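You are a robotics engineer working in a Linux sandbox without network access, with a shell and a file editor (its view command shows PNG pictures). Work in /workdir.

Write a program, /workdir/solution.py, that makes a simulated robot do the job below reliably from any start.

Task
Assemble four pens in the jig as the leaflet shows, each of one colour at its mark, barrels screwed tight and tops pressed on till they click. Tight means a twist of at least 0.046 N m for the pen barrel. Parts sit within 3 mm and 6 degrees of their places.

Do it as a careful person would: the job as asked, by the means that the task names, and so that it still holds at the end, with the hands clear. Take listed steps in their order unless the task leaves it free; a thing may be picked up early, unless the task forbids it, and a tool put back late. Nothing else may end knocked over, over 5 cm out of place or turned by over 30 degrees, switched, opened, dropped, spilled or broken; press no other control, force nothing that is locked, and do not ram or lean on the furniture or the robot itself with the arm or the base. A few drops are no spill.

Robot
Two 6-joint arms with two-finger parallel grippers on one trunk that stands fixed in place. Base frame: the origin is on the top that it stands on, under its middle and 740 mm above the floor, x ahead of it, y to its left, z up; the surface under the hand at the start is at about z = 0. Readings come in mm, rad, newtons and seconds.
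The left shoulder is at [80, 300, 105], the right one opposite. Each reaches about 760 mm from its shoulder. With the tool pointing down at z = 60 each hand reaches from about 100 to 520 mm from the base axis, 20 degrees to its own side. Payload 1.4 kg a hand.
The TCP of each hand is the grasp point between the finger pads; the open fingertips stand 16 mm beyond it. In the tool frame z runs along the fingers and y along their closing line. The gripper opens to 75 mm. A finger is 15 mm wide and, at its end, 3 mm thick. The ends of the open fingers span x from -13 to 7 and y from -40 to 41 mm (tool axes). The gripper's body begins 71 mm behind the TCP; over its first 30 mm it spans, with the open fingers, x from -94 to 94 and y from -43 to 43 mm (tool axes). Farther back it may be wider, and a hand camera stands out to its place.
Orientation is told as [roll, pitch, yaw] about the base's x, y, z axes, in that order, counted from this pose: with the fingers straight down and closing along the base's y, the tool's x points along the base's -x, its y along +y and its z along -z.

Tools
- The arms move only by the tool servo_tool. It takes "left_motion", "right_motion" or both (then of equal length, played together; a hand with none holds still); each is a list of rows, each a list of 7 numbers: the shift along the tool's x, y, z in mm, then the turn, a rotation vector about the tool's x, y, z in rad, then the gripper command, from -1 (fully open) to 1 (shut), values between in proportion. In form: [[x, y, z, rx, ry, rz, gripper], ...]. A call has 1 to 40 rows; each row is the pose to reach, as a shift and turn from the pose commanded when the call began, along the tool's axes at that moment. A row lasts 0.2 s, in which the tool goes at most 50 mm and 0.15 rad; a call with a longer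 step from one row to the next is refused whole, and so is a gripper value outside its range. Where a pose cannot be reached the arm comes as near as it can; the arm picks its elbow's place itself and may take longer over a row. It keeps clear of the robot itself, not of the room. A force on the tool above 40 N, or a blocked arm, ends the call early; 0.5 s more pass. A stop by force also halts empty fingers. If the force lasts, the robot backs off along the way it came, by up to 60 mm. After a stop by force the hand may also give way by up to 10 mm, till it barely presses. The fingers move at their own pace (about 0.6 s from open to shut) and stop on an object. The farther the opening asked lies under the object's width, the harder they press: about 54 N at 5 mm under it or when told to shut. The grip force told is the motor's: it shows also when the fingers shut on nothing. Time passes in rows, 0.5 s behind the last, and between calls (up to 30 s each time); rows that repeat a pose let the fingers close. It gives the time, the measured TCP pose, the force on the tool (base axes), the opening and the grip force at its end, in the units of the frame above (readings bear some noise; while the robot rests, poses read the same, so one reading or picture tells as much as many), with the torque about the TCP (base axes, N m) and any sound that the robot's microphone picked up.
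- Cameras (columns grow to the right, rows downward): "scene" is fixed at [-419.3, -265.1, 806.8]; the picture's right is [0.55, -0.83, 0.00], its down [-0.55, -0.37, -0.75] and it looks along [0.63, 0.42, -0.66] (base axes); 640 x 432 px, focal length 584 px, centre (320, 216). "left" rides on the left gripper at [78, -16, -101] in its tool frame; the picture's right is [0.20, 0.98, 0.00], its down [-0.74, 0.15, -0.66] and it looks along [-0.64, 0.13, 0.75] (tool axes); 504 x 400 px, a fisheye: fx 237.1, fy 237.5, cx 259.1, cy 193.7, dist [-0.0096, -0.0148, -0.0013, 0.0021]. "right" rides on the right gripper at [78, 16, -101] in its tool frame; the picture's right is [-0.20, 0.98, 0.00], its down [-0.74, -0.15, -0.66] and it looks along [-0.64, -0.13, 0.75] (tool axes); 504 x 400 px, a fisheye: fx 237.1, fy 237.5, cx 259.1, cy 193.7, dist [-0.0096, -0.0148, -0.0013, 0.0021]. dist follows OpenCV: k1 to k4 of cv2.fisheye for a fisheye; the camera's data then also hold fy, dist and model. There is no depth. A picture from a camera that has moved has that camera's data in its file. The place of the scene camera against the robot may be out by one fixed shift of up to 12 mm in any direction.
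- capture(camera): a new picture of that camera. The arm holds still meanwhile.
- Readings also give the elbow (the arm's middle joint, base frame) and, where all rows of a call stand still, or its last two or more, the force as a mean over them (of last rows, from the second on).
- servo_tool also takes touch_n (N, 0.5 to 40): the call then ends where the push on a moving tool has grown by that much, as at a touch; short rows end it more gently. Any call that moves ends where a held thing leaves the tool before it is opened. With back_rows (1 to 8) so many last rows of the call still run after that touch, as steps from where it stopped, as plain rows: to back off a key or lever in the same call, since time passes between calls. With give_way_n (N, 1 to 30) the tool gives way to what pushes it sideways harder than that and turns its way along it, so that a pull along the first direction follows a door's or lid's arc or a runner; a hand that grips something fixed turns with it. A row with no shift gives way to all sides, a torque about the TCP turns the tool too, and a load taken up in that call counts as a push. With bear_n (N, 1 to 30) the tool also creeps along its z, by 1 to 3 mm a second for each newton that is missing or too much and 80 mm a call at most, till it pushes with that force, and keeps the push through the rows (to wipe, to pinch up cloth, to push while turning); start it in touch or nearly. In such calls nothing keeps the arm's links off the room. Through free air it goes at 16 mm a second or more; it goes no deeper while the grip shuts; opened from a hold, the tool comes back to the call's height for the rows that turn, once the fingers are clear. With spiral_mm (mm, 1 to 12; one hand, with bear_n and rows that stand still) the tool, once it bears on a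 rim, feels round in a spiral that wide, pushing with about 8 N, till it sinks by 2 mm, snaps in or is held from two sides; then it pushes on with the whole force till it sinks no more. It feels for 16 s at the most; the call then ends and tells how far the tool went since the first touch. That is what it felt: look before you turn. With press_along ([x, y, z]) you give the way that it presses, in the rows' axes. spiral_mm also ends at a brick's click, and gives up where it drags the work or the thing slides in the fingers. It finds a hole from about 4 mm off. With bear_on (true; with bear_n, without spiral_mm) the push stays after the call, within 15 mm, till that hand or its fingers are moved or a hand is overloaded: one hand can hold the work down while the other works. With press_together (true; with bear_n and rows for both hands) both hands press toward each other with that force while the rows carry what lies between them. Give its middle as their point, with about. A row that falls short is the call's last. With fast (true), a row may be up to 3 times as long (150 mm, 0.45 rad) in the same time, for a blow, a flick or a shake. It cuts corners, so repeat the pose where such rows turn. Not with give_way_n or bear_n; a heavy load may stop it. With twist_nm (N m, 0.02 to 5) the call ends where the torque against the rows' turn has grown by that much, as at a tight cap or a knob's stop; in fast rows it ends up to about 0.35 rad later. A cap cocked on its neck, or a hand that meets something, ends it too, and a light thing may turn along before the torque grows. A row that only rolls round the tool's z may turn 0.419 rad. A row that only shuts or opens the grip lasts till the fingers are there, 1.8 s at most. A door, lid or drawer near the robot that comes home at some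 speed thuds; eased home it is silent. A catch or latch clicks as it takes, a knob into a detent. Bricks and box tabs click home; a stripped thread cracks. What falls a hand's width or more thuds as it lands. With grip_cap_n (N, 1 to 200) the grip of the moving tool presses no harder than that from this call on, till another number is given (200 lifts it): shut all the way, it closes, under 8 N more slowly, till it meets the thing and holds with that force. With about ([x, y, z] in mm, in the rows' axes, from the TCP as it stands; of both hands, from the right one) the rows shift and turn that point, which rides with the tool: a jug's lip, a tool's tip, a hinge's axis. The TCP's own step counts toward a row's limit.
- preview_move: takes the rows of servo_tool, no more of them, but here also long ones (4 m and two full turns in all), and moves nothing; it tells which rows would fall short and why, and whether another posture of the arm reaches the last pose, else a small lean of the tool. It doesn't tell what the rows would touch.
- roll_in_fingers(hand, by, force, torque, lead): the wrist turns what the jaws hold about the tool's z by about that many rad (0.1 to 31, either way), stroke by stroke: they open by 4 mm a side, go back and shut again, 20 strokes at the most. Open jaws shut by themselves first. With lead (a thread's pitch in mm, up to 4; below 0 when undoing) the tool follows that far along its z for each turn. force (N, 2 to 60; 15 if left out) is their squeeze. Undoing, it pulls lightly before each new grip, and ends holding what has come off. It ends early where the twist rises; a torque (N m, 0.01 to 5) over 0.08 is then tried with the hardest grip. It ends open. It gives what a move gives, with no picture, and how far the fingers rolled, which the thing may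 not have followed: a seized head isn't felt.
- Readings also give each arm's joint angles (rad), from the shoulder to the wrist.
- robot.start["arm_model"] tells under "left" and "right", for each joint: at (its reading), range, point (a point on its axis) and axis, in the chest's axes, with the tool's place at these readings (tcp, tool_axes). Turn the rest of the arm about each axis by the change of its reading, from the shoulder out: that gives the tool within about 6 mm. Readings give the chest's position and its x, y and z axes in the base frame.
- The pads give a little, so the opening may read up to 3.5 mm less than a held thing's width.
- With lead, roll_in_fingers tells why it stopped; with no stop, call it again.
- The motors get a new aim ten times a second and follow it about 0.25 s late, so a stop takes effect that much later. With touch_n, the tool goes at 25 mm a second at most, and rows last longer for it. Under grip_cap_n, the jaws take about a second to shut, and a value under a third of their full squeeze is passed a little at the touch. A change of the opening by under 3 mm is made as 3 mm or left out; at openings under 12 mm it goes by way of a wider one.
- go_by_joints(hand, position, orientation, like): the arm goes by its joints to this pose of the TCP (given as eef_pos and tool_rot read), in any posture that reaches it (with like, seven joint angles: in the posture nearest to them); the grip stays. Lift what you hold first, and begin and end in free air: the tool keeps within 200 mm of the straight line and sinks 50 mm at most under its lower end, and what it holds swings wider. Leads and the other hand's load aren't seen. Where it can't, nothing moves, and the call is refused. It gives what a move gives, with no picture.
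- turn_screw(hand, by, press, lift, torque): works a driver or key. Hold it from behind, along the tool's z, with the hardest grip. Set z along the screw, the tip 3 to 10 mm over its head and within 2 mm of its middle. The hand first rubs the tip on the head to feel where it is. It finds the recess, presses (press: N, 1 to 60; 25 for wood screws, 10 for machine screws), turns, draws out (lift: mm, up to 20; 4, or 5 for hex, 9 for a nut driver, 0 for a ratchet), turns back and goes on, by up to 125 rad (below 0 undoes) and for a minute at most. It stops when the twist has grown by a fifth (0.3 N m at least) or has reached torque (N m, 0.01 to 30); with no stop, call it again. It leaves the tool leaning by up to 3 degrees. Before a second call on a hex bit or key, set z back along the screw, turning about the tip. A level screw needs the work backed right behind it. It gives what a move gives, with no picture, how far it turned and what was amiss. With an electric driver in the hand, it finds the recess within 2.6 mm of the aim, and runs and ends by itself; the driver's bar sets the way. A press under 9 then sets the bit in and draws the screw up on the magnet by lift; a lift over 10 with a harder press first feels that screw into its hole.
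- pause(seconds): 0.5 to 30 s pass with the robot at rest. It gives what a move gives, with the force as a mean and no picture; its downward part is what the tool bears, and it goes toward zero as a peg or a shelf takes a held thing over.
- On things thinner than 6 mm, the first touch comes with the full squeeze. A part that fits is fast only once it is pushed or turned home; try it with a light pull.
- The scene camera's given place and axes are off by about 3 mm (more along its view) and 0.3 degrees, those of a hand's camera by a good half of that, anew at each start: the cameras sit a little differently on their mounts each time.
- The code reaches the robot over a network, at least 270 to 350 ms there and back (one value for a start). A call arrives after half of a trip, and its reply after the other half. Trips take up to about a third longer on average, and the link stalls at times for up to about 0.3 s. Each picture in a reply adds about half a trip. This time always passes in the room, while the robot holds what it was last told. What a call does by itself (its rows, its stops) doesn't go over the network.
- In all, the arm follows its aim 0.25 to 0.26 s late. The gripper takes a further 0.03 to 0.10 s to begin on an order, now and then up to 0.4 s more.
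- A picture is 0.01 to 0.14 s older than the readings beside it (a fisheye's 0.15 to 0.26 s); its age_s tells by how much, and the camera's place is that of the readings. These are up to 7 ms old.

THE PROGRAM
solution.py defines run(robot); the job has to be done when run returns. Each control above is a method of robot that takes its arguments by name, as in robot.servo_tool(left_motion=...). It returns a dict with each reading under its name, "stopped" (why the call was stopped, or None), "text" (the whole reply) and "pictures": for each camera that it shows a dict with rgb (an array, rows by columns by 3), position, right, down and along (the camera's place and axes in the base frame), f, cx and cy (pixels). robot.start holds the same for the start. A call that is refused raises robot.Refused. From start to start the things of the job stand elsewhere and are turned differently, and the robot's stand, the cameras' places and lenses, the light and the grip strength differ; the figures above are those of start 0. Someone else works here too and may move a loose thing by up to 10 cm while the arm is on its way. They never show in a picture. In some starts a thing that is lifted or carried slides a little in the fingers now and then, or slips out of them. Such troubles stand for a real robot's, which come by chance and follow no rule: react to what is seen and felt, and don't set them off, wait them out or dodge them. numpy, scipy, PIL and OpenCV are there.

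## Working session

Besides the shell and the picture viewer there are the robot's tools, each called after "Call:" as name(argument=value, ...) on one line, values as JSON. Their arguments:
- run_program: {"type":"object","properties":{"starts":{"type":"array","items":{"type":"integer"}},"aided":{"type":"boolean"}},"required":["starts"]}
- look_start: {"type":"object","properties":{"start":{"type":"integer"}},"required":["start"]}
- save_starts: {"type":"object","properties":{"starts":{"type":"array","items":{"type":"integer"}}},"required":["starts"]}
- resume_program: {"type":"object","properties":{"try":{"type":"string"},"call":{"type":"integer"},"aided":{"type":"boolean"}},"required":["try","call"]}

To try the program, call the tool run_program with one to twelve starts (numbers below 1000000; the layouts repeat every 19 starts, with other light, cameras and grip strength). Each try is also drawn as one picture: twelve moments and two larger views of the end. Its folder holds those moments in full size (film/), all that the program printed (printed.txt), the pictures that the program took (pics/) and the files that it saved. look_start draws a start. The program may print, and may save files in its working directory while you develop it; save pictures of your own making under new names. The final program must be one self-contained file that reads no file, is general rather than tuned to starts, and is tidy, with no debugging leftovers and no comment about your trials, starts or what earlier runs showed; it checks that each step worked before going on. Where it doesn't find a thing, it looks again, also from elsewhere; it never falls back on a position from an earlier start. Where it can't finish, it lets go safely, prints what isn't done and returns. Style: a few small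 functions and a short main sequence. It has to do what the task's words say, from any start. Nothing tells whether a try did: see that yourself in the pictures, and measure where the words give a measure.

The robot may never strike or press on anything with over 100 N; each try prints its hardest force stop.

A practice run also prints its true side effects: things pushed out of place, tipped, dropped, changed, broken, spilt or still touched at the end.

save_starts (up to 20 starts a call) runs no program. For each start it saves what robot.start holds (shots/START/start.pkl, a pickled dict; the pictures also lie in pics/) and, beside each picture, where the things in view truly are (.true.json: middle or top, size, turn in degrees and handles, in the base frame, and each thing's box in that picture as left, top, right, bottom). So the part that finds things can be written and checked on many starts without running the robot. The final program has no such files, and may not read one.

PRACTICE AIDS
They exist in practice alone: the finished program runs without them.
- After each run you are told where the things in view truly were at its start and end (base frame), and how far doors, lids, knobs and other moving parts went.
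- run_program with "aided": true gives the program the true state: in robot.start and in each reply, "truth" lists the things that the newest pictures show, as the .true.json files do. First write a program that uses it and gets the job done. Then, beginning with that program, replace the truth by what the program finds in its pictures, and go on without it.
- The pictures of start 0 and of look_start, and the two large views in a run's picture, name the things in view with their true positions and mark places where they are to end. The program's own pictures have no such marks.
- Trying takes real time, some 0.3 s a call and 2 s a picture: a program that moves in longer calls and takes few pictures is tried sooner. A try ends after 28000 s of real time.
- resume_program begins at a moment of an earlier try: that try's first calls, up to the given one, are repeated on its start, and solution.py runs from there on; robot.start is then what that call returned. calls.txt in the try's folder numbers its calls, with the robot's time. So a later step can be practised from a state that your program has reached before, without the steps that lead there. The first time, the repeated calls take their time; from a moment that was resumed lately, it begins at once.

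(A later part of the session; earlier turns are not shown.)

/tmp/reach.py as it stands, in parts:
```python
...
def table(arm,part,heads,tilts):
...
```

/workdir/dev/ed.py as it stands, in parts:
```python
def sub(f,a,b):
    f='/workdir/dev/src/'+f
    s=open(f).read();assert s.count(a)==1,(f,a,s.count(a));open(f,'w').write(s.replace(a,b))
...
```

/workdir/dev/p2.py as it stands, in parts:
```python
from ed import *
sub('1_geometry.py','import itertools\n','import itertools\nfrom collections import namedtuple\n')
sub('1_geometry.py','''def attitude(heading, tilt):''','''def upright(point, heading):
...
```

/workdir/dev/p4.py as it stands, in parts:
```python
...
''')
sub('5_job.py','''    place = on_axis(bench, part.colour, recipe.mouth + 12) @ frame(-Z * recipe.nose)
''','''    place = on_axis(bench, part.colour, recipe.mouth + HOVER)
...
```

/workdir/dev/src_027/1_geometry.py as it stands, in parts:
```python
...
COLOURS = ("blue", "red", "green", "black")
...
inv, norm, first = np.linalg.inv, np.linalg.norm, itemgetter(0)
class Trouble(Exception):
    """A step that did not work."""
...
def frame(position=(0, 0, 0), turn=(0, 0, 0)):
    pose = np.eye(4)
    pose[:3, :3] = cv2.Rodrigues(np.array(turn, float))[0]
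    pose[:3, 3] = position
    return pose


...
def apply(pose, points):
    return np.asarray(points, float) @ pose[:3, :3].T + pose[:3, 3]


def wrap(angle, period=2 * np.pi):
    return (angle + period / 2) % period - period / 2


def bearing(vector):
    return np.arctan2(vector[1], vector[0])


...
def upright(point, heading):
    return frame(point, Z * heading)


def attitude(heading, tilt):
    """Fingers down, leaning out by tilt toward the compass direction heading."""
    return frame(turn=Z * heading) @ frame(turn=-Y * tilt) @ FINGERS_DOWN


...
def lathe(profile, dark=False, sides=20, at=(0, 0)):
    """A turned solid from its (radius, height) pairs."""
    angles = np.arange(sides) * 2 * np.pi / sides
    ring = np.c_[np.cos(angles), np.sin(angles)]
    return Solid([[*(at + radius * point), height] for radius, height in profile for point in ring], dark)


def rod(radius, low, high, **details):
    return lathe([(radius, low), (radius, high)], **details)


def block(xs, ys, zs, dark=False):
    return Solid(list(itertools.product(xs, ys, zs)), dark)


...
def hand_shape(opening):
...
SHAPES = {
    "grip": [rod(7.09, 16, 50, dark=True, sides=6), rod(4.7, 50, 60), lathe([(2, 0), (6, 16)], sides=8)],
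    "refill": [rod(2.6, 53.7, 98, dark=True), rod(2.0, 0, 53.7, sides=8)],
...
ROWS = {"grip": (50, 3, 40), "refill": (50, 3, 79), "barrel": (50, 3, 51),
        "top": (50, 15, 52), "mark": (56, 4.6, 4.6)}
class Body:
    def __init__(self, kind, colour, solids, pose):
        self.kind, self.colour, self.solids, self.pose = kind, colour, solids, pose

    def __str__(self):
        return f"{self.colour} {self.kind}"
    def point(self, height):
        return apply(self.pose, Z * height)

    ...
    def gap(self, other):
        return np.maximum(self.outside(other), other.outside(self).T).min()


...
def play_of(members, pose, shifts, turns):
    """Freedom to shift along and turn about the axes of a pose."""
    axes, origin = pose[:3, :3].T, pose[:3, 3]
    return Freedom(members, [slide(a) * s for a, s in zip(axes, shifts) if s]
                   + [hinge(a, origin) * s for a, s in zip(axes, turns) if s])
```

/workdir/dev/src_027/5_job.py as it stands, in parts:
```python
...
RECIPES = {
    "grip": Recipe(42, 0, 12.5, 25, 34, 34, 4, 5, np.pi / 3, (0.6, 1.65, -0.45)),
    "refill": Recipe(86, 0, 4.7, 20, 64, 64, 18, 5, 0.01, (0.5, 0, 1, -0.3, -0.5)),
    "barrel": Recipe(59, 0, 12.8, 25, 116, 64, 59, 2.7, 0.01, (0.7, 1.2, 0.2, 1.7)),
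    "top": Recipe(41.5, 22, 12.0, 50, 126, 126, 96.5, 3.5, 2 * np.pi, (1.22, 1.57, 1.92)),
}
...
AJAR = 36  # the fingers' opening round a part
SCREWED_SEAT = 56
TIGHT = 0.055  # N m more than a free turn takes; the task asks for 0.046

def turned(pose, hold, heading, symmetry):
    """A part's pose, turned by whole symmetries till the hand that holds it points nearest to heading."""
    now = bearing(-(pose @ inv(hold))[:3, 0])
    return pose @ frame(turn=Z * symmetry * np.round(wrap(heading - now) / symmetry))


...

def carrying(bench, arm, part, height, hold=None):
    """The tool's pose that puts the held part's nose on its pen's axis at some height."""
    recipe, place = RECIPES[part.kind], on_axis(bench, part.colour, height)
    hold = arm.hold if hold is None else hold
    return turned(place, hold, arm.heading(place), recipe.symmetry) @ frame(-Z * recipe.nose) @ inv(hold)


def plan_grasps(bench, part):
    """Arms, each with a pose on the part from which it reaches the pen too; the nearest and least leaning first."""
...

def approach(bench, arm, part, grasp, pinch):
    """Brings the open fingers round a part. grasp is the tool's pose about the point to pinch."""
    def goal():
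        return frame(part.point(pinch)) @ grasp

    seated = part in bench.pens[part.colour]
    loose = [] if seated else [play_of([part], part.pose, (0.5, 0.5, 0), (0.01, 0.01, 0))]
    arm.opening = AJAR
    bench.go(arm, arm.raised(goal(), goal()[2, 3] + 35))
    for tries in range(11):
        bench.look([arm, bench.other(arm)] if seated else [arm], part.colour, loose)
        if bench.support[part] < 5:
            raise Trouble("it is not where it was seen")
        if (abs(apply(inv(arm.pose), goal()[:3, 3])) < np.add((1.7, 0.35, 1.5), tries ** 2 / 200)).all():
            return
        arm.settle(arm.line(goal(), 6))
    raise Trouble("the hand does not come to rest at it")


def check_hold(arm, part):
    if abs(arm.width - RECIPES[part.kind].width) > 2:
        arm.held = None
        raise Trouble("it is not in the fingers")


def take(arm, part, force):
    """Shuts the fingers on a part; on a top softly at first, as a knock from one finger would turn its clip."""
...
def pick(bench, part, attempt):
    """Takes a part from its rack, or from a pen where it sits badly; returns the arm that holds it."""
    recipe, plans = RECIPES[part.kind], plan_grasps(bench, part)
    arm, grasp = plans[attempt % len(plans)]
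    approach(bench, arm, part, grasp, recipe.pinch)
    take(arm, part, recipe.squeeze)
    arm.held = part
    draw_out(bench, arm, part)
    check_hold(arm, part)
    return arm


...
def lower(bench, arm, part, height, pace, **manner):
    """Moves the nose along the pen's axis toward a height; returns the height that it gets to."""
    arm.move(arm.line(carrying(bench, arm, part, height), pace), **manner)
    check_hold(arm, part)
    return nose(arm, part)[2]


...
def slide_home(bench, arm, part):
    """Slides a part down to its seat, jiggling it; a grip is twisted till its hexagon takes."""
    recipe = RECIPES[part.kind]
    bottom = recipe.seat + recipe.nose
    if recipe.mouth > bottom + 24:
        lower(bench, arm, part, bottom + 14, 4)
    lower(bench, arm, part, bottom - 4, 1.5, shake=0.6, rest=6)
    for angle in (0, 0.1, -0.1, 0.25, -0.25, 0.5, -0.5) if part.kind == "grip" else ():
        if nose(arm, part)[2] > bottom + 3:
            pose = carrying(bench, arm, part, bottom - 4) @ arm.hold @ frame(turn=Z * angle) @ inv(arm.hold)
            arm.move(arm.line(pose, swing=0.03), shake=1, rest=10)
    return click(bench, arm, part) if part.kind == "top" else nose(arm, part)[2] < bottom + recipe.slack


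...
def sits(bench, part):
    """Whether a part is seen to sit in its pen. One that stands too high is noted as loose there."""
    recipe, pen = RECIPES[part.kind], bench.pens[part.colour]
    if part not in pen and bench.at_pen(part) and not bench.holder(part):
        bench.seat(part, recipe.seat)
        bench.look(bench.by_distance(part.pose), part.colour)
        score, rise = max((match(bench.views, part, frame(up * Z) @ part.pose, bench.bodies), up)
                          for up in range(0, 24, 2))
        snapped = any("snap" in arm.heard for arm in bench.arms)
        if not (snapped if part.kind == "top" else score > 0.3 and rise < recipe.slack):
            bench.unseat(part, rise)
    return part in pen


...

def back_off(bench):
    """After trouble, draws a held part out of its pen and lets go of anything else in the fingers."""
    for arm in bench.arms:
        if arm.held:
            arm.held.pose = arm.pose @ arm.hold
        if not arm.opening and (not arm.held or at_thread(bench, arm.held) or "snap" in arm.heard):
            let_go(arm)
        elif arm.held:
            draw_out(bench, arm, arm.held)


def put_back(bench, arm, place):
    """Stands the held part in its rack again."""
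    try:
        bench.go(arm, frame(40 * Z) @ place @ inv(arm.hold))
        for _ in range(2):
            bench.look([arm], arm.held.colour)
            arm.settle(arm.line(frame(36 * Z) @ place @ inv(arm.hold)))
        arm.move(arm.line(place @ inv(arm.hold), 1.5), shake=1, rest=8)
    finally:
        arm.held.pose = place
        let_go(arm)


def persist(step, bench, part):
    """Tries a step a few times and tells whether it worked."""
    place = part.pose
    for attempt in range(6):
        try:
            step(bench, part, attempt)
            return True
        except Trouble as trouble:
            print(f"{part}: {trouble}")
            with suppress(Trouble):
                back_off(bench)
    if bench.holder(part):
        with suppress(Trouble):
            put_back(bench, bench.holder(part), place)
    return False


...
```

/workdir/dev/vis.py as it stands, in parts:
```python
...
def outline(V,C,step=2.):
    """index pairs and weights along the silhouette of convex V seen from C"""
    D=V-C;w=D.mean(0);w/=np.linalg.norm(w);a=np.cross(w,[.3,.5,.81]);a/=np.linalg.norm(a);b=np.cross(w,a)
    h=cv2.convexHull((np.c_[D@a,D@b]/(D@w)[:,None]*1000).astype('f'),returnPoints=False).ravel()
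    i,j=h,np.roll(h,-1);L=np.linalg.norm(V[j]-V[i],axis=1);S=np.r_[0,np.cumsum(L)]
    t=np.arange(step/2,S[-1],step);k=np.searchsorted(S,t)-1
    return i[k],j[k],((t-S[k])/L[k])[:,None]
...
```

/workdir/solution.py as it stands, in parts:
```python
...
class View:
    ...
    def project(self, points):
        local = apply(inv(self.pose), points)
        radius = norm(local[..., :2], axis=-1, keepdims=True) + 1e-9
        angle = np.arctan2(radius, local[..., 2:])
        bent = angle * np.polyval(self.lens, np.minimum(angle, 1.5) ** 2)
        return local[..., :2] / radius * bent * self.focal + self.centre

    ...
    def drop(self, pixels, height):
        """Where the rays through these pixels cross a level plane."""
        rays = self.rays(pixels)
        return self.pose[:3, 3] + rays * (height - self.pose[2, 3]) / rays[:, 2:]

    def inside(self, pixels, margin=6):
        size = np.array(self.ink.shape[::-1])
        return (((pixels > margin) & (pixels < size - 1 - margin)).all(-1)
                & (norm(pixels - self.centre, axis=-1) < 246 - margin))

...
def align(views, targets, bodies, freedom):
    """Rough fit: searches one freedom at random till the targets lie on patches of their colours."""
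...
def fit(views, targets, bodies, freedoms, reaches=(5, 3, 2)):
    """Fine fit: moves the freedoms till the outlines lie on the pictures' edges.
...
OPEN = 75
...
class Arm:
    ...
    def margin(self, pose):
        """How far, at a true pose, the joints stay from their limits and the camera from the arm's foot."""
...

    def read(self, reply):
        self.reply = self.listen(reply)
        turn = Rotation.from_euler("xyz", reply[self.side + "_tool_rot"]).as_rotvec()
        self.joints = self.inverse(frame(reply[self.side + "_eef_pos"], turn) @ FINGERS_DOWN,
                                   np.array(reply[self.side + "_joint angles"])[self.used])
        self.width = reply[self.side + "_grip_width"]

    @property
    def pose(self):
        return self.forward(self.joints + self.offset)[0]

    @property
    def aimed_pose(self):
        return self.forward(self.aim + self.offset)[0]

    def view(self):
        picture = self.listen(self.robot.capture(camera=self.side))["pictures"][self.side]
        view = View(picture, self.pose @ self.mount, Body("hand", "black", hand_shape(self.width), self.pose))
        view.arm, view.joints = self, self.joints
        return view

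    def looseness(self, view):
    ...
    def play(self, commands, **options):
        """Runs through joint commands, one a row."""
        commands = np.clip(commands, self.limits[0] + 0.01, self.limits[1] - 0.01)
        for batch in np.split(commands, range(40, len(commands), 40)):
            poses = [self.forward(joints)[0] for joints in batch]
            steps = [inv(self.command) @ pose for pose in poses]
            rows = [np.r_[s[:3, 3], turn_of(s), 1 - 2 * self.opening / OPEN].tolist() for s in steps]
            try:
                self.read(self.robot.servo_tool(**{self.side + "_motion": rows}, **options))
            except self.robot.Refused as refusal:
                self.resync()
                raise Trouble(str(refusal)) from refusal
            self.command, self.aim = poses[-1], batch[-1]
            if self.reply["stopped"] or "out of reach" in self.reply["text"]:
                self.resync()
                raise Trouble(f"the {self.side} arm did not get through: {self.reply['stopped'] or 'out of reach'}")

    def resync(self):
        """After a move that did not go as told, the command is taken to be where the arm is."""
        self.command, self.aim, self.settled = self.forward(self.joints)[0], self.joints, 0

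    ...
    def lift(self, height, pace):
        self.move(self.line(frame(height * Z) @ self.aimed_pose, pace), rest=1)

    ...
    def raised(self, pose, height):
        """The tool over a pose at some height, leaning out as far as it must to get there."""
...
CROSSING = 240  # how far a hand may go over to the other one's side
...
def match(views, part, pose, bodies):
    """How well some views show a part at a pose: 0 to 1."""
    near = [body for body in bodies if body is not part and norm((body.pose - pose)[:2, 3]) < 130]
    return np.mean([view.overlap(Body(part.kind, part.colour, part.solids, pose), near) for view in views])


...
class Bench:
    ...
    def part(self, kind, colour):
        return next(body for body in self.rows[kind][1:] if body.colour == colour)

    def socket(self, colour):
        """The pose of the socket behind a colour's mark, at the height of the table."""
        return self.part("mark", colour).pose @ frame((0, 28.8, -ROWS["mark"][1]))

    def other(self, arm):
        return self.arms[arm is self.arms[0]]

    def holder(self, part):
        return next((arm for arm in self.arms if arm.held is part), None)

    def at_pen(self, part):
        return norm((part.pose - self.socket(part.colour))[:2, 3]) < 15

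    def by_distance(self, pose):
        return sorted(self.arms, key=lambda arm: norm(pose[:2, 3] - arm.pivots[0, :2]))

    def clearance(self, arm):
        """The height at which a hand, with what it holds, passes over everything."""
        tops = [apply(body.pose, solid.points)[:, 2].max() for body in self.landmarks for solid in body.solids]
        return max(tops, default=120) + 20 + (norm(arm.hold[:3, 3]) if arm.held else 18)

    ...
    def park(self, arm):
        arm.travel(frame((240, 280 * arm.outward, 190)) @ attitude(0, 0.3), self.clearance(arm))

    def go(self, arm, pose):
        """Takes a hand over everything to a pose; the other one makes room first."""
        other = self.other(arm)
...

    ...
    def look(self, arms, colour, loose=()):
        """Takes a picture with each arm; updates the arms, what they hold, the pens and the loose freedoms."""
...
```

```bash
cd /workdir/dev; ls src; python3 - <<'E'
from ed import *
sub('1_geometry.py','''    "grip": [rod(7.09, 16, 50, dark=True, sides=6), rod(4.7, 50, 60), lathe([(2, 0), (6, 16)], sides=8)],''',
'''    "grip": [lathe([(5.2, 12.5), (7.09, 20), (7.09, 50)], dark=True, sides=6), rod(4.7, 50, 60),
             lathe([(2, 0), (4.7, 12.5)], sides=8)],''')
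sub('1_geometry.py','''        self.kind, self.colour, self.solids, self.pose = kind, colour, solids, pose
''','''        self.kind, self.colour, self.solids, self.pose = kind, colour, solids, pose
        self.home, self.missing = pose, False
''')
sub('3_arms.py','''            if self.reply["stopped"] or "out of reach" in self.reply["text"]:
                self.resync()
''','''            if "left the tool" in (self.reply["stopped"] or ""):
                self.lose()
            if self.reply["stopped"] or "out of reach" in self.reply["text"]:
                self.resync()
''')
sub('3_arms.py','''    def resync(self):
''','''    def lose(self):
        """Notes that what the hand held has dropped from it."""
        if self.held:
            self.held.pose, self.held.missing = self.pose @ self.hold, True
            self.held.pose[2, 3] = 0
        self.held = None

    def resync(self):
''')
sub('5_job.py','''    return turned(place, hold, arm.heading(place), recipe.symmetry) @ frame(-Z * recipe.nose) @ inv(hold)
''','''    heading = arm.heading(place) * (0.6 if is_steep(hold) else 1)
    return turned(place, hold, heading, recipe.symmetry) @ frame(-Z * recipe.nose) @ inv(hold)
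''')
sub('5_job.py','''def carrying(bench, arm, part, height, hold=None):
''','''def is_steep(hold):
    """Whether the hand has to lie low to keep the part upright; it then needs room beside the row of pens."""
    return -hold[2, 2] < np.cos(STEEP - 0.1)


def carrying(bench, arm, part, height, hold=None):
''')
sub('5_job.py','''SCREWED_SEAT = 56
''','''STEEP = 1.0  # the angle between a hand and a part that it has taken off the table
SCREWED_SEAT = 56
''')
sub('5_job.py','''def approach(bench, arm, part, grasp, pinch):
    """Brings the open fingers round a part. grasp is the tool's pose about the point to pinch."""
    def goal():
        return frame(part.point(pinch)) @ grasp

    seated = part in bench.pens[part.colour]
    loose = [] if seated else [play_of([part], part.pose, (0.5, 0.5, 0), (0.01, 0.01, 0))]
    arm.opening = AJAR
''','''def approach(bench, arm, part, grasp, pinch, opening=AJAR):
    """Brings the open fingers round a part. grasp is the tool's pose about the point to pinch."""
    def goal():
        return frame(part.point(pinch)) @ grasp

    seated = part in bench.pens[part.colour]
    loose = [] if seated else [play_at_rest(part)]
    arm.opening = opening
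''')
sub('5_job.py','''        if bench.support[part] < 5:
            raise Trouble("it is not where it was seen")
''','''        part.missing = bench.support[part] < 5
        if part.missing:
            raise Trouble("it is not where it was seen")
''')
sub('5_job.py','''def approach(bench''','''def lies(part):
    return part.pose[2, 2] < 0.7


def play_at_rest(part, scale=1):
    """The freedom of a part that stands, or that lies with its x pointing down."""
    if lies(part):
        return play_of([part], part.pose @ frame(Z * waist(part)), np.array([1, 2, 2]) * scale, (0.03 * scale, 0.03, 0))
    return play_of([part], part.pose, np.array([0.5, 0.5, 0]) * scale ** 2, (0.01, 0.01, 0))


def approach(bench''')
sub('5_job.py','''        arm.held = None
        raise Trouble("it is not in the fingers")
''','''        arm.lose()
        raise Trouble("it is not in the fingers")
''')
sub('5_job.py','''    """Takes a part from its rack, or from a pen where it sits badly; returns the arm that holds it."""
    recipe, plans = RECIPES[part.kind], plan_grasps(bench, part)
    arm, grasp = plans[attempt % len(plans)]
    approach(bench, arm, part, grasp, recipe.pinch)
    take(arm, part, recipe.squeeze)
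''','''    """Takes a part from its rack, from a pen where it sits badly or from the table; returns the arm that holds it."""
    if part.missing:
        search(bench, part)
    if lies(part):
        return pick_up(bench, part)
    recipe, plans = RECIPES[part.kind], plan_grasps(bench, part)
    arm, grasp = plans[attempt % len(plans)]
    approach(bench, arm, part, grasp, recipe.pinch)
    if not bench.at_pen(part):
        part.home = part.pose
    take(arm, part, recipe.squeeze)
''')
sub('5_job.py','''    lower(bench, arm, part, bottom - 4, 1.5, shake=0.6, rest=6)
''','''    lower(bench, arm, part, bottom - 4, 1.5, shake=0.6, rest=6)
    if is_steep(arm.hold):
        return True  # no room to twist; if it stands too high, it is taken again from above
''')
sub('5_job.py','''        if not (snapped if''','''        part.missing = score < 0.3
        if not (snapped if''')
sub('5_job.py','''    """Stands the held part in its rack again."""''','''    """Sets the held part down in its rack or on the table."""''')
sub('5_job.py','''    place = part.pose
    for attempt in range(6):''','''    for attempt in range(6):''')
sub('5_job.py','''put_back(bench, bench.holder(part), place)''','''put_back(bench, bench.holder(part), part.home)''')
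sub('5_job.py','''def back_off(bench):
''','''# ---------------------------------------------------------------- after trouble

FINGERTIP = frame(15.5 * Z)
CAMERA = block((5, 96), (-36, 36), (-125, -80))
DEPTH = 200  # how far the bench is free beyond the jig; the leaflet stands there
SWEEP = [(0, 0), (-80, 0), (50, 90), (50, -90), (-60, 140), (-60, -140)]  # where to look, round a place of loss


def waist(part):
    """The middle height of a part's coloured stretch."""
    return np.mean([f(part.solids[0].points[:, 2]) for f in (min, max)])


def on_side(part, middle, direction):
    return upright(middle, direction) @ frame(turn=Y * np.pi / 2) @ frame(-Z * waist(part))


def stray_poses(bench, view, part):
    """Ways in which a part may stand or lie to show as a patch of its colour that is not accounted for."""
    mask = (view.labels == COLOURS.index(part.colour)).astype(np.uint8)
    for body in bench.bodies:
        for solid in (s for s in body.solids if s.dark and body.colour == part.colour and body is not part):
            corners = view.project(apply(body.pose, solid.points)).round().astype(np.int32)
            cv2.fillConvexPoly(mask, cv2.convexHull(corners), 0)
    _, numbers, stats, _ = cv2.connectedComponentsWithStats(cv2.morphologyEx(mask, cv2.MORPH_OPEN, np.ones((3, 3))))
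    for number in np.flatnonzero(abs(stats[:, cv2.CC_STAT_AREA] - 1020) < 980):
        pixels, foot = np.argwhere(numbers == number)[:, ::-1], ROWS[part.kind][1]
        x, y, _ = view.drop(pixels, foot + waist(part)).mean(0)
        yield upright((x, y, foot), bearing(bench.rows[part.kind][0].pose[:, 0]))
        for floor, turn in itertools.product((0, 30), (0, np.pi)):
            points = view.drop(pixels, floor + RECIPES[part.kind].width / 2)
            yield on_side(part, points.mean(0), bearing(np.linalg.eigh(np.cov(points.T))[1][:, -1]) + turn)


def glint(view, part):
    """How plainly a barrel's ring or a refill's spring shows where it should. A grip's ends differ in outline."""
    across = np.cross(part.pose[:3, 2], part.point(0) - view.pose[:3, 3])
    heights = np.linspace(0.2, 0.8, 12) * part.solids[0].points[:, 2].min()
    points = part.point(heights[:, None])[:, None] + np.linspace(-4, 4, 13)[:, None] * across / norm(across)
    pixels = view.project(points)
    shown = part.kind != "grip" and view.inside(pixels).all()
    return shown * np.median(map_coordinates(view.ink, pixels.T[::-1], order=1).std(0))


def spot(bench, views, part, last):
    """Moves a part to where some views best bear it out, and tells how well the better two do."""
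    results = [(0, 0, last)]
    for view in views:
        poses = [pose for pose in [last, *stray_poses(bench, view, part)]
                 if norm((pose - last)[:2, 3]) < 350 and 60 < pose[0, 3] < bench.middle[0] + DEPTH + 30]
        for part.pose in sorted(poses, key=lambda pose: match([view], part, pose, bench.bodies))[-6:]:
            freedom = play_at_rest(part, 2.4)
            align(views, [part], bench.bodies, freedom)
            fit(views, [part], bench.bodies, [freedom])
            score = np.mean(sorted(match([seen], part, part.pose, bench.bodies) for seen in views)[-2:])
            results.append((score + 0.003 * np.mean([glint(seen, part) for seen in views[-2:]]), score, part.pose))
    _, score, part.pose = max(results, key=first)
    return score


def look_down(bench, part, point, line):
    """A view from over a point, square to a line, taken without regard to where the part is thought to be."""
    part.pose = frame(-1000 * Z)
    place = frame((np.clip(point[0], 150, bench.middle[0] + DEPTH - 50), point[1], 0))
    arm = bench.by_distance(place)[0]
    heading = arm.heading(place) + wrap(line + np.pi / 2 - arm.heading(place), np.pi)
    arm.opening = OPEN
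    bench.go(arm, arm.raised(place @ attitude(heading, 0), bench.clearance(arm)))
    bench.look([arm], part.colour)
    return bench.views[0]


def search(bench, part):
    """Looks for a missing part round its last place, and at each likely find from two more places."""
    last = part.pose
    try:
        for shift in SWEEP:
            views = [look_down(bench, part, last[:2, 3] + shift, np.pi / 2)]
            if spot(bench, views, part, last) > 0.45:
                middle, line = part.point(waist(part)), bearing(part.pose[:, 2]) if lies(part) else np.pi / 2
                across = np.array([-np.sin(line), np.cos(line), 0])
                views += [look_down(bench, part, middle + step * across, line) for step in (-30, 30)]
                if spot(bench, views, part, last) > 0.55:
                    last, part.missing = part.pose, False
                    return
    finally:
        part.pose = last


def table_hold(part, tilt, pinch):
    """A lying part's pose in a hand whose fingertips are level with its underside."""
    depth = RECIPES[part.kind].width / 2 - 6 * abs(np.cos(tilt))
    return FINGERTIP @ inv(attitude(np.pi * (tilt < 0), tilt)) @ frame((-depth, 0, -pinch))


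def can_take(bench, arm, part, grasp):
    """Whether a hand gets to a pose on the table and away again, clear of the trunk and the leaflet too."""
    if grasp[1, 3] * arm.outward < -CROSSING or min(arm.margin(grasp), arm.margin(frame(40 * Z) @ grasp)) < 0.06:
        return False
    opening = RECIPES[part.kind].width + 12
    hand = Body("hand", "black", [CAMERA, *hand_shape(opening)], grasp)
    walls = [rod(45, 0, 300), block((bench.middle[0] + DEPTH, 900), (-900, 900), (0, 300))]
    return (all(hand.gap(body) > 2 for body in [Body("walls", "black", walls, np.eye(4)), *bench.landmarks]
                if body is not part) and arm.margin(arm.raised(grasp, bench.clearance(arm) + 50)) > 0.03)


def grab(bench, arm, part, tilt, pinch):
    """Takes a lying part with the fingertips lightly on what it lies on."""
    hold = table_hold(part, tilt, pinch)
    grasp = frame(10 * Z - part.point(pinch)) @ part.pose @ inv(hold)
    bench.park(bench.other(arm))
    approach(bench, arm, part, grasp, pinch, RECIPES[part.kind].width + 12)
    arm.lift(-12, 1.5)
    take(arm, part, RECIPES[part.kind].squeeze)
    arm.held, arm.hold, part.home = part, hold, part.pose
    arm.lift(42, 4)
    check_hold(arm, part)


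def pick_up(bench, part):
    """Takes a lying part so that it can be stood in its pen. If there is no room for that, moves it first."""
    def taker(pose):
        grasp = pose @ inv(table_hold(part, STEEP, recipe.pinch))
        return next((arm for arm in arms if can_take(bench, arm, part, grasp)), None)

    recipe, arms = RECIPES[part.kind], bench.by_distance(bench.socket(part.colour))
    if part.kind == "top":
        raise Trouble("it lies on its side, and cannot be fitted from there")
    if not taker(part.pose):
        places = [on_side(part, bench.middle + (x, y, recipe.width / 2), direction)
                  for x, y, direction in itertools.product((110, 135), (0, 50, -50), np.linspace(-2, 2, 9))]
        places = [place for place in places if taker(place)]
        shift_to(bench, part, places)
    arm = taker(part.pose)
    grab(bench, arm, part, STEEP, recipe.pinch)
    return arm


def shift_to(bench, part, places):
    """Moves a lying part to one of some places, by the most upright grasp that there is room for."""
    for lean, share, side, arm in itertools.product((0, 0.28, -0.28, 0.57, -0.57), (0.7, 1, 0.45), (1, -1), bench.arms):
        tilt, pinch = side * (np.pi / 2 + lean), share * RECIPES[part.kind].pinch
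        release = inv(table_hold(part, tilt, pinch))
        if can_take(bench, arm, part, part.pose @ release):
            for place in places:
                if can_take(bench, arm, part, place @ release):
                    grab(bench, arm, part, tilt, pinch)
                    return put_back(bench, arm, place)
    raise Trouble("it lies where the hands cannot take it")


def back_off(bench):
''')
sub('5_job.py','''def persist(step''','''# ---------------------------------------------------------------- the main sequence

def persist(step''')
sub('4_finding.py' if __import__('os').path.exists('src/4_finding.py') else [f for f in __import__('os').listdir('src') if f.startswith('4_')][0],'''    def other(self, arm):
''','''    @property
    def middle(self):
        """The middle of the row of sockets."""
        return np.mean([self.socket(colour)[:3, 3] for colour in COLOURS], axis=0)

    def other(self, arm):
''')
E
python3 build.py; wc -l ../solution.py
```

```text
1_geometry.py
2_vision.py
3_arm.py
4_bench.py
5_job.py
1279 ../solution.pyTraceback (most recent call last):
  File "<stdin>", line 9, in <module>
  File "/workdir/dev/ed.py", line 3, in sub
    s=open(f).read();assert s.count(a)==1,(f,a,s.count(a));open(f,'w').write(s.replace(a,b))
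      ~~~~^^^
FileNotFoundError: [Errno 2] No such file or directory: '/workdir/dev/src/3_arms.py'
```

```bash
cd /workdir/dev; ls; wc -l src/*.py src_027/*.py; diff -r src src_027
```

```text
a1.py
a2.py
a3.py
a4.py
a5.py
a6.py
base.py
bias.py
build.py
core.py
dbg.py
dry.py
e1.py
e2.py
e3.py
e4.py
e5.py
e6.py
e7.py
e8.py
ed.py
exp_barrel.py
exp_drop.py
exp_turn.py
fl1.py
fl2.py
fl3.py
fl4.py
fl5.py
fl6.pkl
fl6.py
fl7.pkl
fl7.py
fl8.py
fl9.py
hard.py
hook.py
kin.py
m1.py
m2.pkl
m2.py
p1.py
p2.py
p3.py
p4.py
replay.py
sheet.py
solution_027.py
src
src_015
src_017
src_020
src_022
src_024
src_027
t1.py
t10.py
t11.py
t12.py
t13.py
t14.py
t15.py
t16.py
t17.py
t18.py
t19.py
t2.py
t3.py
t4.py
t5.py
t6.py
t7.py
t8.py
t9.py
vis.py
z.py
   186 src/1_geometry.py
   210 src/2_vision.py
   231 src/3_arm.py
   267 src/4_bench.py
   385 src/5_job.py
   184 src_027/1_geometry.py
   210 src_027/2_vision.py
   231 src_027/3_arm.py
   267 src_027/4_bench.py
   385 src_027/5_job.py
  2556 total
diff -r src/1_geometry.py src_027/1_geometry.py
124,125c124
<     "grip": [lathe([(5.2, 12.5), (7.09, 20), (7.09, 50)], dark=True, sides=6), rod(4.7, 50, 60),
<              lathe([(2, 0), (4.7, 12.5)], sides=8)],
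---
>     "grip": [rod(7.09, 16, 50, dark=True, sides=6), rod(4.7, 50, 60), lathe([(2, 0), (6, 16)], sides=8)],
148d146
<         self.home, self.missing = pose, False
```

```bash
cd /workdir/dev; cat src/0*.py src/1_geometry.py src/2_vision.py 2>/dev/null
```

```text
"""Assembles four click pens in their jig: grips, refills, barrels, tops.

The arms' readings are too loose for these parts, so every picture is matched
against a model of the bench, which tells where the hands and parts truly are.
Lengths are in mm; poses are 4 x 4 matrices in the base frame.
"""
import itertools
from collections import namedtuple
from contextlib import suppress
from operator import itemgetter

import cv2
import numpy as np
from scipy.linalg import expm
from scipy.ndimage import map_coordinates
from scipy.optimize import least_squares, linear_sum_assignment
from scipy.spatial import ConvexHull
from scipy.spatial.transform import Rotation

COLOURS = ("blue", "red", "green", "black")
X, Y, Z = np.eye(3)
FINGERS_DOWN = np.diag([-1.0, 1.0, -1.0, 1.0])
inv, norm, first = np.linalg.inv, np.linalg.norm, itemgetter(0)


class Trouble(Exception):
    """A step that did not work."""


# ---------------------------------------------------------------- geometry

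def frame(position=(0, 0, 0), turn=(0, 0, 0)):
    pose = np.eye(4)
    pose[:3, :3] = cv2.Rodrigues(np.array(turn, float))[0]
    pose[:3, 3] = position
    return pose


def frame_of(position, axes):
    return frame(position, Rotation.from_matrix(np.transpose(axes)).as_rotvec())


def turn_of(pose):
    return Rotation.from_matrix(pose[:3, :3]).as_rotvec()


def apply(pose, points):
    return np.asarray(points, float) @ pose[:3, :3].T + pose[:3, 3]


def wrap(angle, period=2 * np.pi):
    return (angle + period / 2) % period - period / 2


def bearing(vector):
    return np.arctan2(vector[1], vector[0])


def hinge(axis, point):
    """The twist that turns about a line."""
    return np.r_[axis, np.cross(point, axis)]


def slide(axis):
    return np.r_[0, 0, 0, axis]


def motion(twist):
    a, b, c, x, y, z = twist
    return expm(np.array([[0, -c, b, x], [c, 0, -a, y], [-b, a, 0, z], [0, 0, 0, 0]]))


def upright(point, heading):
    return frame(point, Z * heading)


def attitude(heading, tilt):
    """Fingers down, leaning out by tilt toward the compass direction heading."""
    return frame(turn=Z * heading) @ frame(turn=-Y * tilt) @ FINGERS_DOWN


# ---------------------------------------------------------------- shapes

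class Solid:
    """A convex piece of a body. The outline of a dark one is measured in pictures."""

    def __init__(self, points, dark=False):
        self.points, self.dark = np.array(points, float), dark
        self.planes = np.unique(ConvexHull(self.points).equations.round(4), axis=0)


def lathe(profile, dark=False, sides=20, at=(0, 0)):
    """A turned solid from its (radius, height) pairs."""
    angles = np.arange(sides) * 2 * np.pi / sides
    ring = np.c_[np.cos(angles), np.sin(angles)]
    return Solid([[*(at + radius * point), height] for radius, height in profile for point in ring], dark)


def rod(radius, low, high, **details):
    return lathe([(radius, low), (radius, high)], **details)


def block(xs, ys, zs, dark=False):
    return Solid(list(itertools.product(xs, ys, zs)), dark)


def rack(half_width, bore):
    holes = [rod(bore, 30, 30.02, dark=True, at=(50 * k - 75, 0)) for k in range(4)]
    return [block((-100, 100), (-half_width, half_width), (0, 30)), *holes]


def hand_shape(opening):
    sections = [(15.5, 6.2, -5.8, 0.0, 0.0, 2.8, 2.2), (-11.2, 6.3, -29.4, 0.8, 0.9, 7.5, 5.0),
                (-52.0, 6.4, -66.5, 3.3, 3.6, 24.4, 15.0)]
    rings = [[[near, a, z], [far, b, z], [near, c, z], [far, d, z]]
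             for z, near, far, a, b, c, d in sections]
    fingers = [Solid((np.array(lower + upper) + Y * opening / 2) * (1, side, 1), dark=True)
               for side in (1, -1) for lower, upper in zip(rings, rings[1:])]
    roots = [block((-66, 7), side * (opening / 2 + np.array([2, 25])), (-66, -52)) for side in (1, -1)]
    return fingers + roots + [block((-94, 5), (-50, 50), (-100, -62)), rod(36, -190, -100, sides=8)]


SHAPES = {
    "grip": [lathe([(5.2, 12.5), (7.09, 20), (7.09, 50)], dark=True, sides=6), rod(4.7, 50, 60),
             lathe([(2, 0), (4.7, 12.5)], sides=8)],
    "refill": [rod(2.6, 53.7, 98, dark=True), rod(2.0, 0, 53.7, sides=8)],
    "barrel": [rod(6.33, 5, 70, dark=True), rod(7, 0, 5)],
    "top": [lathe([(6.35, 30), (6.35, 40), (5.4, 44)], dark=True), rod(3.3, 44, 54, sides=8),
            rod(3.5, 22, 30, sides=8), block((-1.5, 1.5), (-10, -6), (0, 40))],
    "mark": [block((-19, 19), (-6.63, 6.63), (0, 0.02), dark=True)],
}
FIXTURES = {
    "grip": rack(25, 7.3),
    "refill": rack(25, 2.8),
    "barrel": rack(16, 6.55),
    "top": [block((-100, 100), (-6, 6), (0, 45))],
    "mark": [rod(16, 4, 34, at=(56 * k - 84, 28.8)) for k in range(4)]
    + [rod(3.85, 4, 5, dark=True, at=(x, 41.5)) for x in (-55.8, 55.8)],
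}
# Each kind stands in a row of four: pitch, height of the feet, height of the colour in view.
ROWS = {"grip": (50, 3, 40), "refill": (50, 3, 79), "barrel": (50, 3, 51),
        "top": (50, 15, 52), "mark": (56, 4.6, 4.6)}


class Body:
    def __init__(self, kind, colour, solids, pose):
        self.kind, self.colour, self.solids, self.pose = kind, colour, solids, pose
        self.home, self.missing = pose, False

    def __str__(self):
        return f"{self.colour} {self.kind}"

    def point(self, height):
        return apply(self.pose, Z * height)

    def outside(self, other):
        """For each pair of solids, how far the other's lies beyond the best face of this one's."""
        corners = [apply(inv(self.pose) @ other.pose, solid.points) for solid in other.solids]
        return np.array([[(points @ solid.planes[:, :3].T + solid.planes[:, 3]).min(0).max()
                          for points in corners] for solid in self.solids])

    def gap(self, other):
        return np.maximum(self.outside(other), other.outside(self).T).min()


class Freedom:
    """Ways in which some bodies and cameras may be off together; each twist is one sigma long."""

    def __init__(self, members, twists):
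        self.members, self.twists = members, np.transpose(twists)
        self.amount = np.zeros(len(twists))

    def move(self, step):
        self.amount += step
        shift = motion(self.twists @ step)
        for member in self.members:
            member.pose = shift @ member.pose


def play_of(members, pose, shifts, turns):
    """Freedom to shift along and turn about the axes of a pose."""
    axes, origin = pose[:3, :3].T, pose[:3, 3]
    return Freedom(members, [slide(a) * s for a, s in zip(axes, shifts) if s]
                   + [hinge(a, origin) * s for a, s in zip(axes, turns) if s])


# ---------------------------------------------------------------- pictures

def colour_labels(rgb, strict=1.0):
    """Each pixel's index in COLOURS, or -1. Less strict, it takes pale and shiny ones too."""
    image = cv2.GaussianBlur(rgb.astype(np.float32), (0, 0), 0.8) + 4
    grey = image.mean(2)
    image /= np.median(image[grey > np.percentile(grey, 65)], axis=0)
    r, g, b = image.transpose(2, 0, 1)
    labels = np.full(grey.shape, -1)
    labels[image.max(2) < 0.42 ** strict] = 3
    labels[(b > 1.35 ** strict * g) & (b > 1.5 ** strict * r) & (b > 0.15)] = 0
    labels[(r > 1.7 ** strict * g) & (r > 1.6 ** strict * b) & (r > 0.2)] = 1
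    labels[(g > 1.35 ** strict * r) & (g > 1.2 ** strict * b) & (g > 0.12)] = 2
    return labels


def lookup(labels, pixels):
    return map_coordinates(labels, pixels.T[::-1], order=0, mode="nearest")


def silhouette(points, eye, spacing):
    """Points along the outline of a convex solid as seen from eye, and their directions."""
    rays = points - eye
    ahead = rays.mean(0) / norm(rays.mean(0))
    across = np.cross(ahead, (0.3, 0.5, 0.81))
    flat = np.c_[rays @ across, rays @ np.cross(ahead, across)] / (rays @ ahead)[:, None]
    corners = points[cv2.convexHull((1000 * flat).astype(np.float32), returnPoints=False).ravel()]
    sides = np.roll(corners, -1, axis=0) - corners
    lengths = norm(sides, axis=1)
    ends = np.r_[0, np.cumsum(lengths)]
    marks = np.arange(spacing / 2, ends[-1], spacing)
    side = np.searchsorted(ends, marks) - 1
    directions = sides[side] / lengths[side, None]
    return corners[side] + directions * (marks - ends[side])[:, None], directions


class View:
    """A fisheye picture, with the pose of its camera and the hand that carries it."""

    def __init__(self, picture, pose, hand):
        self.picture, self.pose, self.hand = picture, pose, hand
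        self.focal = np.array([picture["f"], picture["fy"]])
        self.centre = np.array([picture["cx"], picture["cy"]])
        self.lens = np.r_[picture["dist"][::-1], 1]
        self.ink = cv2.GaussianBlur(picture["rgb"].astype(np.float32), (0, 0), 0.6).min(2)
        self.labels, self.tints = colour_labels(picture["rgb"]), colour_labels(picture["rgb"], 0.55)

    def project(self, points):
        local = apply(inv(self.pose), points)
        radius = norm(local[..., :2], axis=-1, keepdims=True) + 1e-9
        angle = np.arctan2(radius, local[..., 2:])
        bent = angle * np.polyval(self.lens, np.minimum(angle, 1.5) ** 2)
        return local[..., :2] / radius * bent * self.focal + self.centre

    def rays(self, pixels):
        flat = (pixels - self.centre) / self.focal
        angle = bent = norm(flat, axis=-1, keepdims=True) + 1e-9
        for _ in range(8):
            angle = bent / np.polyval(self.lens, angle ** 2)
        return np.c_[flat / bent * np.sin(angle), np.cos(angle)] @ self.pose[:3, :3].T

    def drop(self, pixels, height):
        """Where the rays through these pixels cross a level plane."""
        rays = self.rays(pixels)
        return self.pose[:3, 3] + rays * (height - self.pose[2, 3]) / rays[:, 2:]

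    def inside(self, pixels, margin=6):
        size = np.array(self.ink.shape[::-1])
        return (((pixels > margin) & (pixels < size - 1 - margin)).all(-1)
                & (norm(pixels - self.centre, axis=-1) < 246 - margin))

    def crossings(self, points, body, solid, margin=0):
        """Where the lines from the camera (0) to some points (1) enter and leave a solid."""
        eye, ends = apply(inv(body.pose), self.pose[:3, 3]), apply(inv(body.pose), points)
        slope = (ends - eye) @ solid.planes[:, :3].T + 1e-9
        cross = (margin - solid.planes[:, :3] @ eye - solid.planes[:, 3]) / slope
        return np.where(slope < 0, cross, 0).max(1, initial=0), np.where(slope > 0, cross, np.inf).min(1)

    def visible(self, points, owners, bodies):
        """Which points of their (body, solid) owners show, with nothing in front and nothing dark behind."""
        clear = self.inside(self.project(points))
        for body in dict.fromkeys([*bodies, self.hand]):
            own = owners[:, 0] == id(body)
            for solid in body.solids:
                enter, leave = self.crossings(points, body, solid, np.where(own & (not solid.dark), -0.3, 0.8)[:, None])
                clear &= (enter >= np.minimum(leave, 3 if solid.dark else 1)) | (own & (owners[:, 1] == id(solid)))
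        return clear

    def overlap(self, part, bodies):
        """Of the pixels that the model or the picture gives to a part, the share that both do."""
        corners = self.project(apply(part.pose, np.vstack([solid.points for solid in part.solids])))
        (left, top), (right, bottom) = np.clip([corners.min(0) - 6, corners.max(0) + 6], 0, 2 * self.centre).round()
        pixels = np.mgrid[left:right, top:bottom].reshape(2, -1).T
        pixels = pixels[self.inside(pixels)]
        points = self.pose[:3, 3] + self.rays(pixels)
        depth, shown = np.full(len(pixels), np.inf), np.zeros(len(pixels))
        for body in dict.fromkeys([part, *bodies, self.hand]):
            for solid in body.solids:
                enter, leave = self.crossings(points, body, solid)
                nearer = enter < np.minimum(leave, depth)
                depth[nearer] = enter[nearer]
                shown[nearer] = solid.dark if body is part else -(solid.dark or body.kind == "hand")
        seen = (lookup(self.labels, pixels) == COLOURS.index(part.colour)) & (shown >= 0)
        return (seen & (shown > 0)).sum() / max((seen | (shown > 0)).sum(), 1)

    def features(self, targets, bodies, outline):
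        """Visible points of the targets' dark solids, on their outlines or inside them."""
        found = []
        for k, body in enumerate(targets):
            for solid in (s for s in body.solids if s.dark):
                corners = apply(body.pose, solid.points)
                points, directions = silhouette(corners, self.pose[:3, 3], 1.5 if outline else 8)
                if not outline:
                    points = 0.5 * points + 0.5 * corners.mean(0)
                found += [(p, d, k, (id(body), id(solid))) for p, d in zip(points, directions)]
        points, directions, index, owners = map(np.array, zip(*found))
        keep = self.visible(points, owners, bodies)
        return points[keep], directions[keep], index[keep]

    def edges(self, targets, bodies, reach):
        """Looks across the expected outlines for the step from a part to what is behind it."""
        points, directions, index = self.features(targets, bodies, outline=True)
        pixels = self.project(points)
        along = self.project(points + 0.01 * directions) - pixels
        along /= norm(along, axis=1, keepdims=True) + 1e-12
        outward = along[:, ::-1] * (1, -1)
        offsets = np.arange(-reach - 1.5, reach + 1.6, 0.5)
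        line = pixels[:, None] + outward[:, None] * offsets[:, None]
        ink = np.mean([map_coordinates(self.ink, (line + k * along[:, None]).T[::-1], order=1).T
                       for k in (-1, 0, 1)], axis=0)
        rise = ink[:, 4:] - ink[:, :-4]
        peak = np.argmax(rise[:, 1:-1], axis=1) + 1
        a, b, c = (rise[np.arange(len(rise)), peak + k] for k in (-1, 0, 1))
        offset = offsets[2:-2][peak] + 0.25 * (a - c) / np.minimum(a - 2 * b + c, -1e-6)
        pixels = pixels + outward * np.clip(offset, -reach, reach)[:, None]
        colours = np.array([COLOURS.index(body.colour) for body in targets])[index]
        good = ((b > 10) & (b >= a) & (b >= c) & (lookup(self.tints, pixels - 1.5 * outward) == colours)
                & (lookup(self.labels, pixels + 2.5 * outward) != colours))
        local = np.array([inv(body.pose) for body in targets])[index]
        local = np.einsum("nij,nj->ni", local, np.c_[points, np.ones(len(points))])
        return index[good], local[good], pixels[good], outward[good]

    def sensitivity(self, points, index, targets, freedoms):
        """Pixel shift of each point for one sigma of each freedom."""
        pixels = self.project(points)
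        slope = np.stack([self.project(points + 0.01 * a) - pixels for a in (X, Y, Z)], -1) / 0.01
        wrench = np.concatenate([np.cross(points[:, None], slope), slope], -1)
        signs = [np.array([(t in f.members) - (self in f.members) for t in targets]) for f in freedoms]
        return np.concatenate([wrench @ f.twists * sign[index, None, None]
                               for f, sign in zip(freedoms, signs)], -1)

    def distances(self):
        """For each colour, how far each pixel lies from its patches; below zero within them."""
        def spread(mask):
            return cv2.distanceTransform(mask.astype(np.uint8), cv2.DIST_L2, 5)
        return np.array([np.minimum(spread(self.labels != k), 10) - np.minimum(spread(self.labels == k), 2)
                         for k in range(4)])


def advance(freedoms, step):
    for freedom in freedoms:
        freedom.move(step[:len(freedom.amount)])
        step = step[len(freedom.amount):]


def align(views, targets, bodies, freedom):
    """Rough fit: searches one freedom at random till the targets lie on patches of their colours."""
    colours = np.array([COLOURS.index(body.colour) for body in targets])
    marks = []
    for view in views:
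        points, _, index = view.features(targets, bodies, outline=False)
        marks.append((view.project(points), view.sensitivity(points, index, targets, [freedom]),
                      colours[index], view.distances()))
    random = np.random.default_rng(0)
    best = np.zeros((1, len(freedom.amount)))
    for spread in 1.3 * 0.6 ** np.arange(6):
        trials = best[random.integers(len(best), size=800)]
        trials = np.r_[best, trials + spread * random.normal(size=trials.shape)]
        cost = 2 * ((freedom.amount + trials) ** 2).sum(1)
        for pixels, slopes, colour, distances in marks:
            column, row = np.moveaxis(pixels[..., None] + slopes @ trials.T, 1, 0)
            layer = np.broadcast_to(colour[:, None], row.shape)
            cost += map_coordinates(distances, [layer, row, column], order=1, mode="nearest").sum(0)
        best = trials[np.argsort(cost)[:12]]
    freedom.move(best[0])


def fit(views, targets, bodies, freedoms, reaches=(5, 3, 2)):
    """Fine fit: moves the freedoms till the outlines lie on the pictures' edges.

    Returns how many edge points bear out each target."""
    for reach in reaches:
        edges = [view.edges(targets, bodies, reach) for view in views]
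        for _ in range(4):
            poses = np.array([body.pose for body in targets])
            slopes, misses = [], []
            for view, (index, local, pixels, outward) in zip(views, edges):
                points = np.einsum("nij,nj->ni", poses[index], local)[:, :3]
                slope = view.sensitivity(points, index, targets, freedoms)
                slopes.append(np.einsum("ni,nik->nk", outward, slope))
                misses.append(((pixels - view.project(points)) * outward).sum(1))
            slopes, misses = np.vstack(slopes), np.concatenate(misses)
            slopes = np.c_[slopes, np.full(len(misses), 0.2)]  # blur widens or narrows all outlines
            weighted = slopes.T * 2 / (1 + (4 * misses / reach) ** 2)
            amounts = np.concatenate([f.amount for f in freedoms] + [[0]])
            advance(freedoms, np.linalg.solve(weighted @ slopes + np.eye(len(amounts)),
                                              weighted @ misses - amounts))
    index = np.concatenate([e[0] for e in edges])
    return dict(zip(targets, np.bincount(index, np.exp(-(misses / 0.8) ** 2), len(targets))))
```

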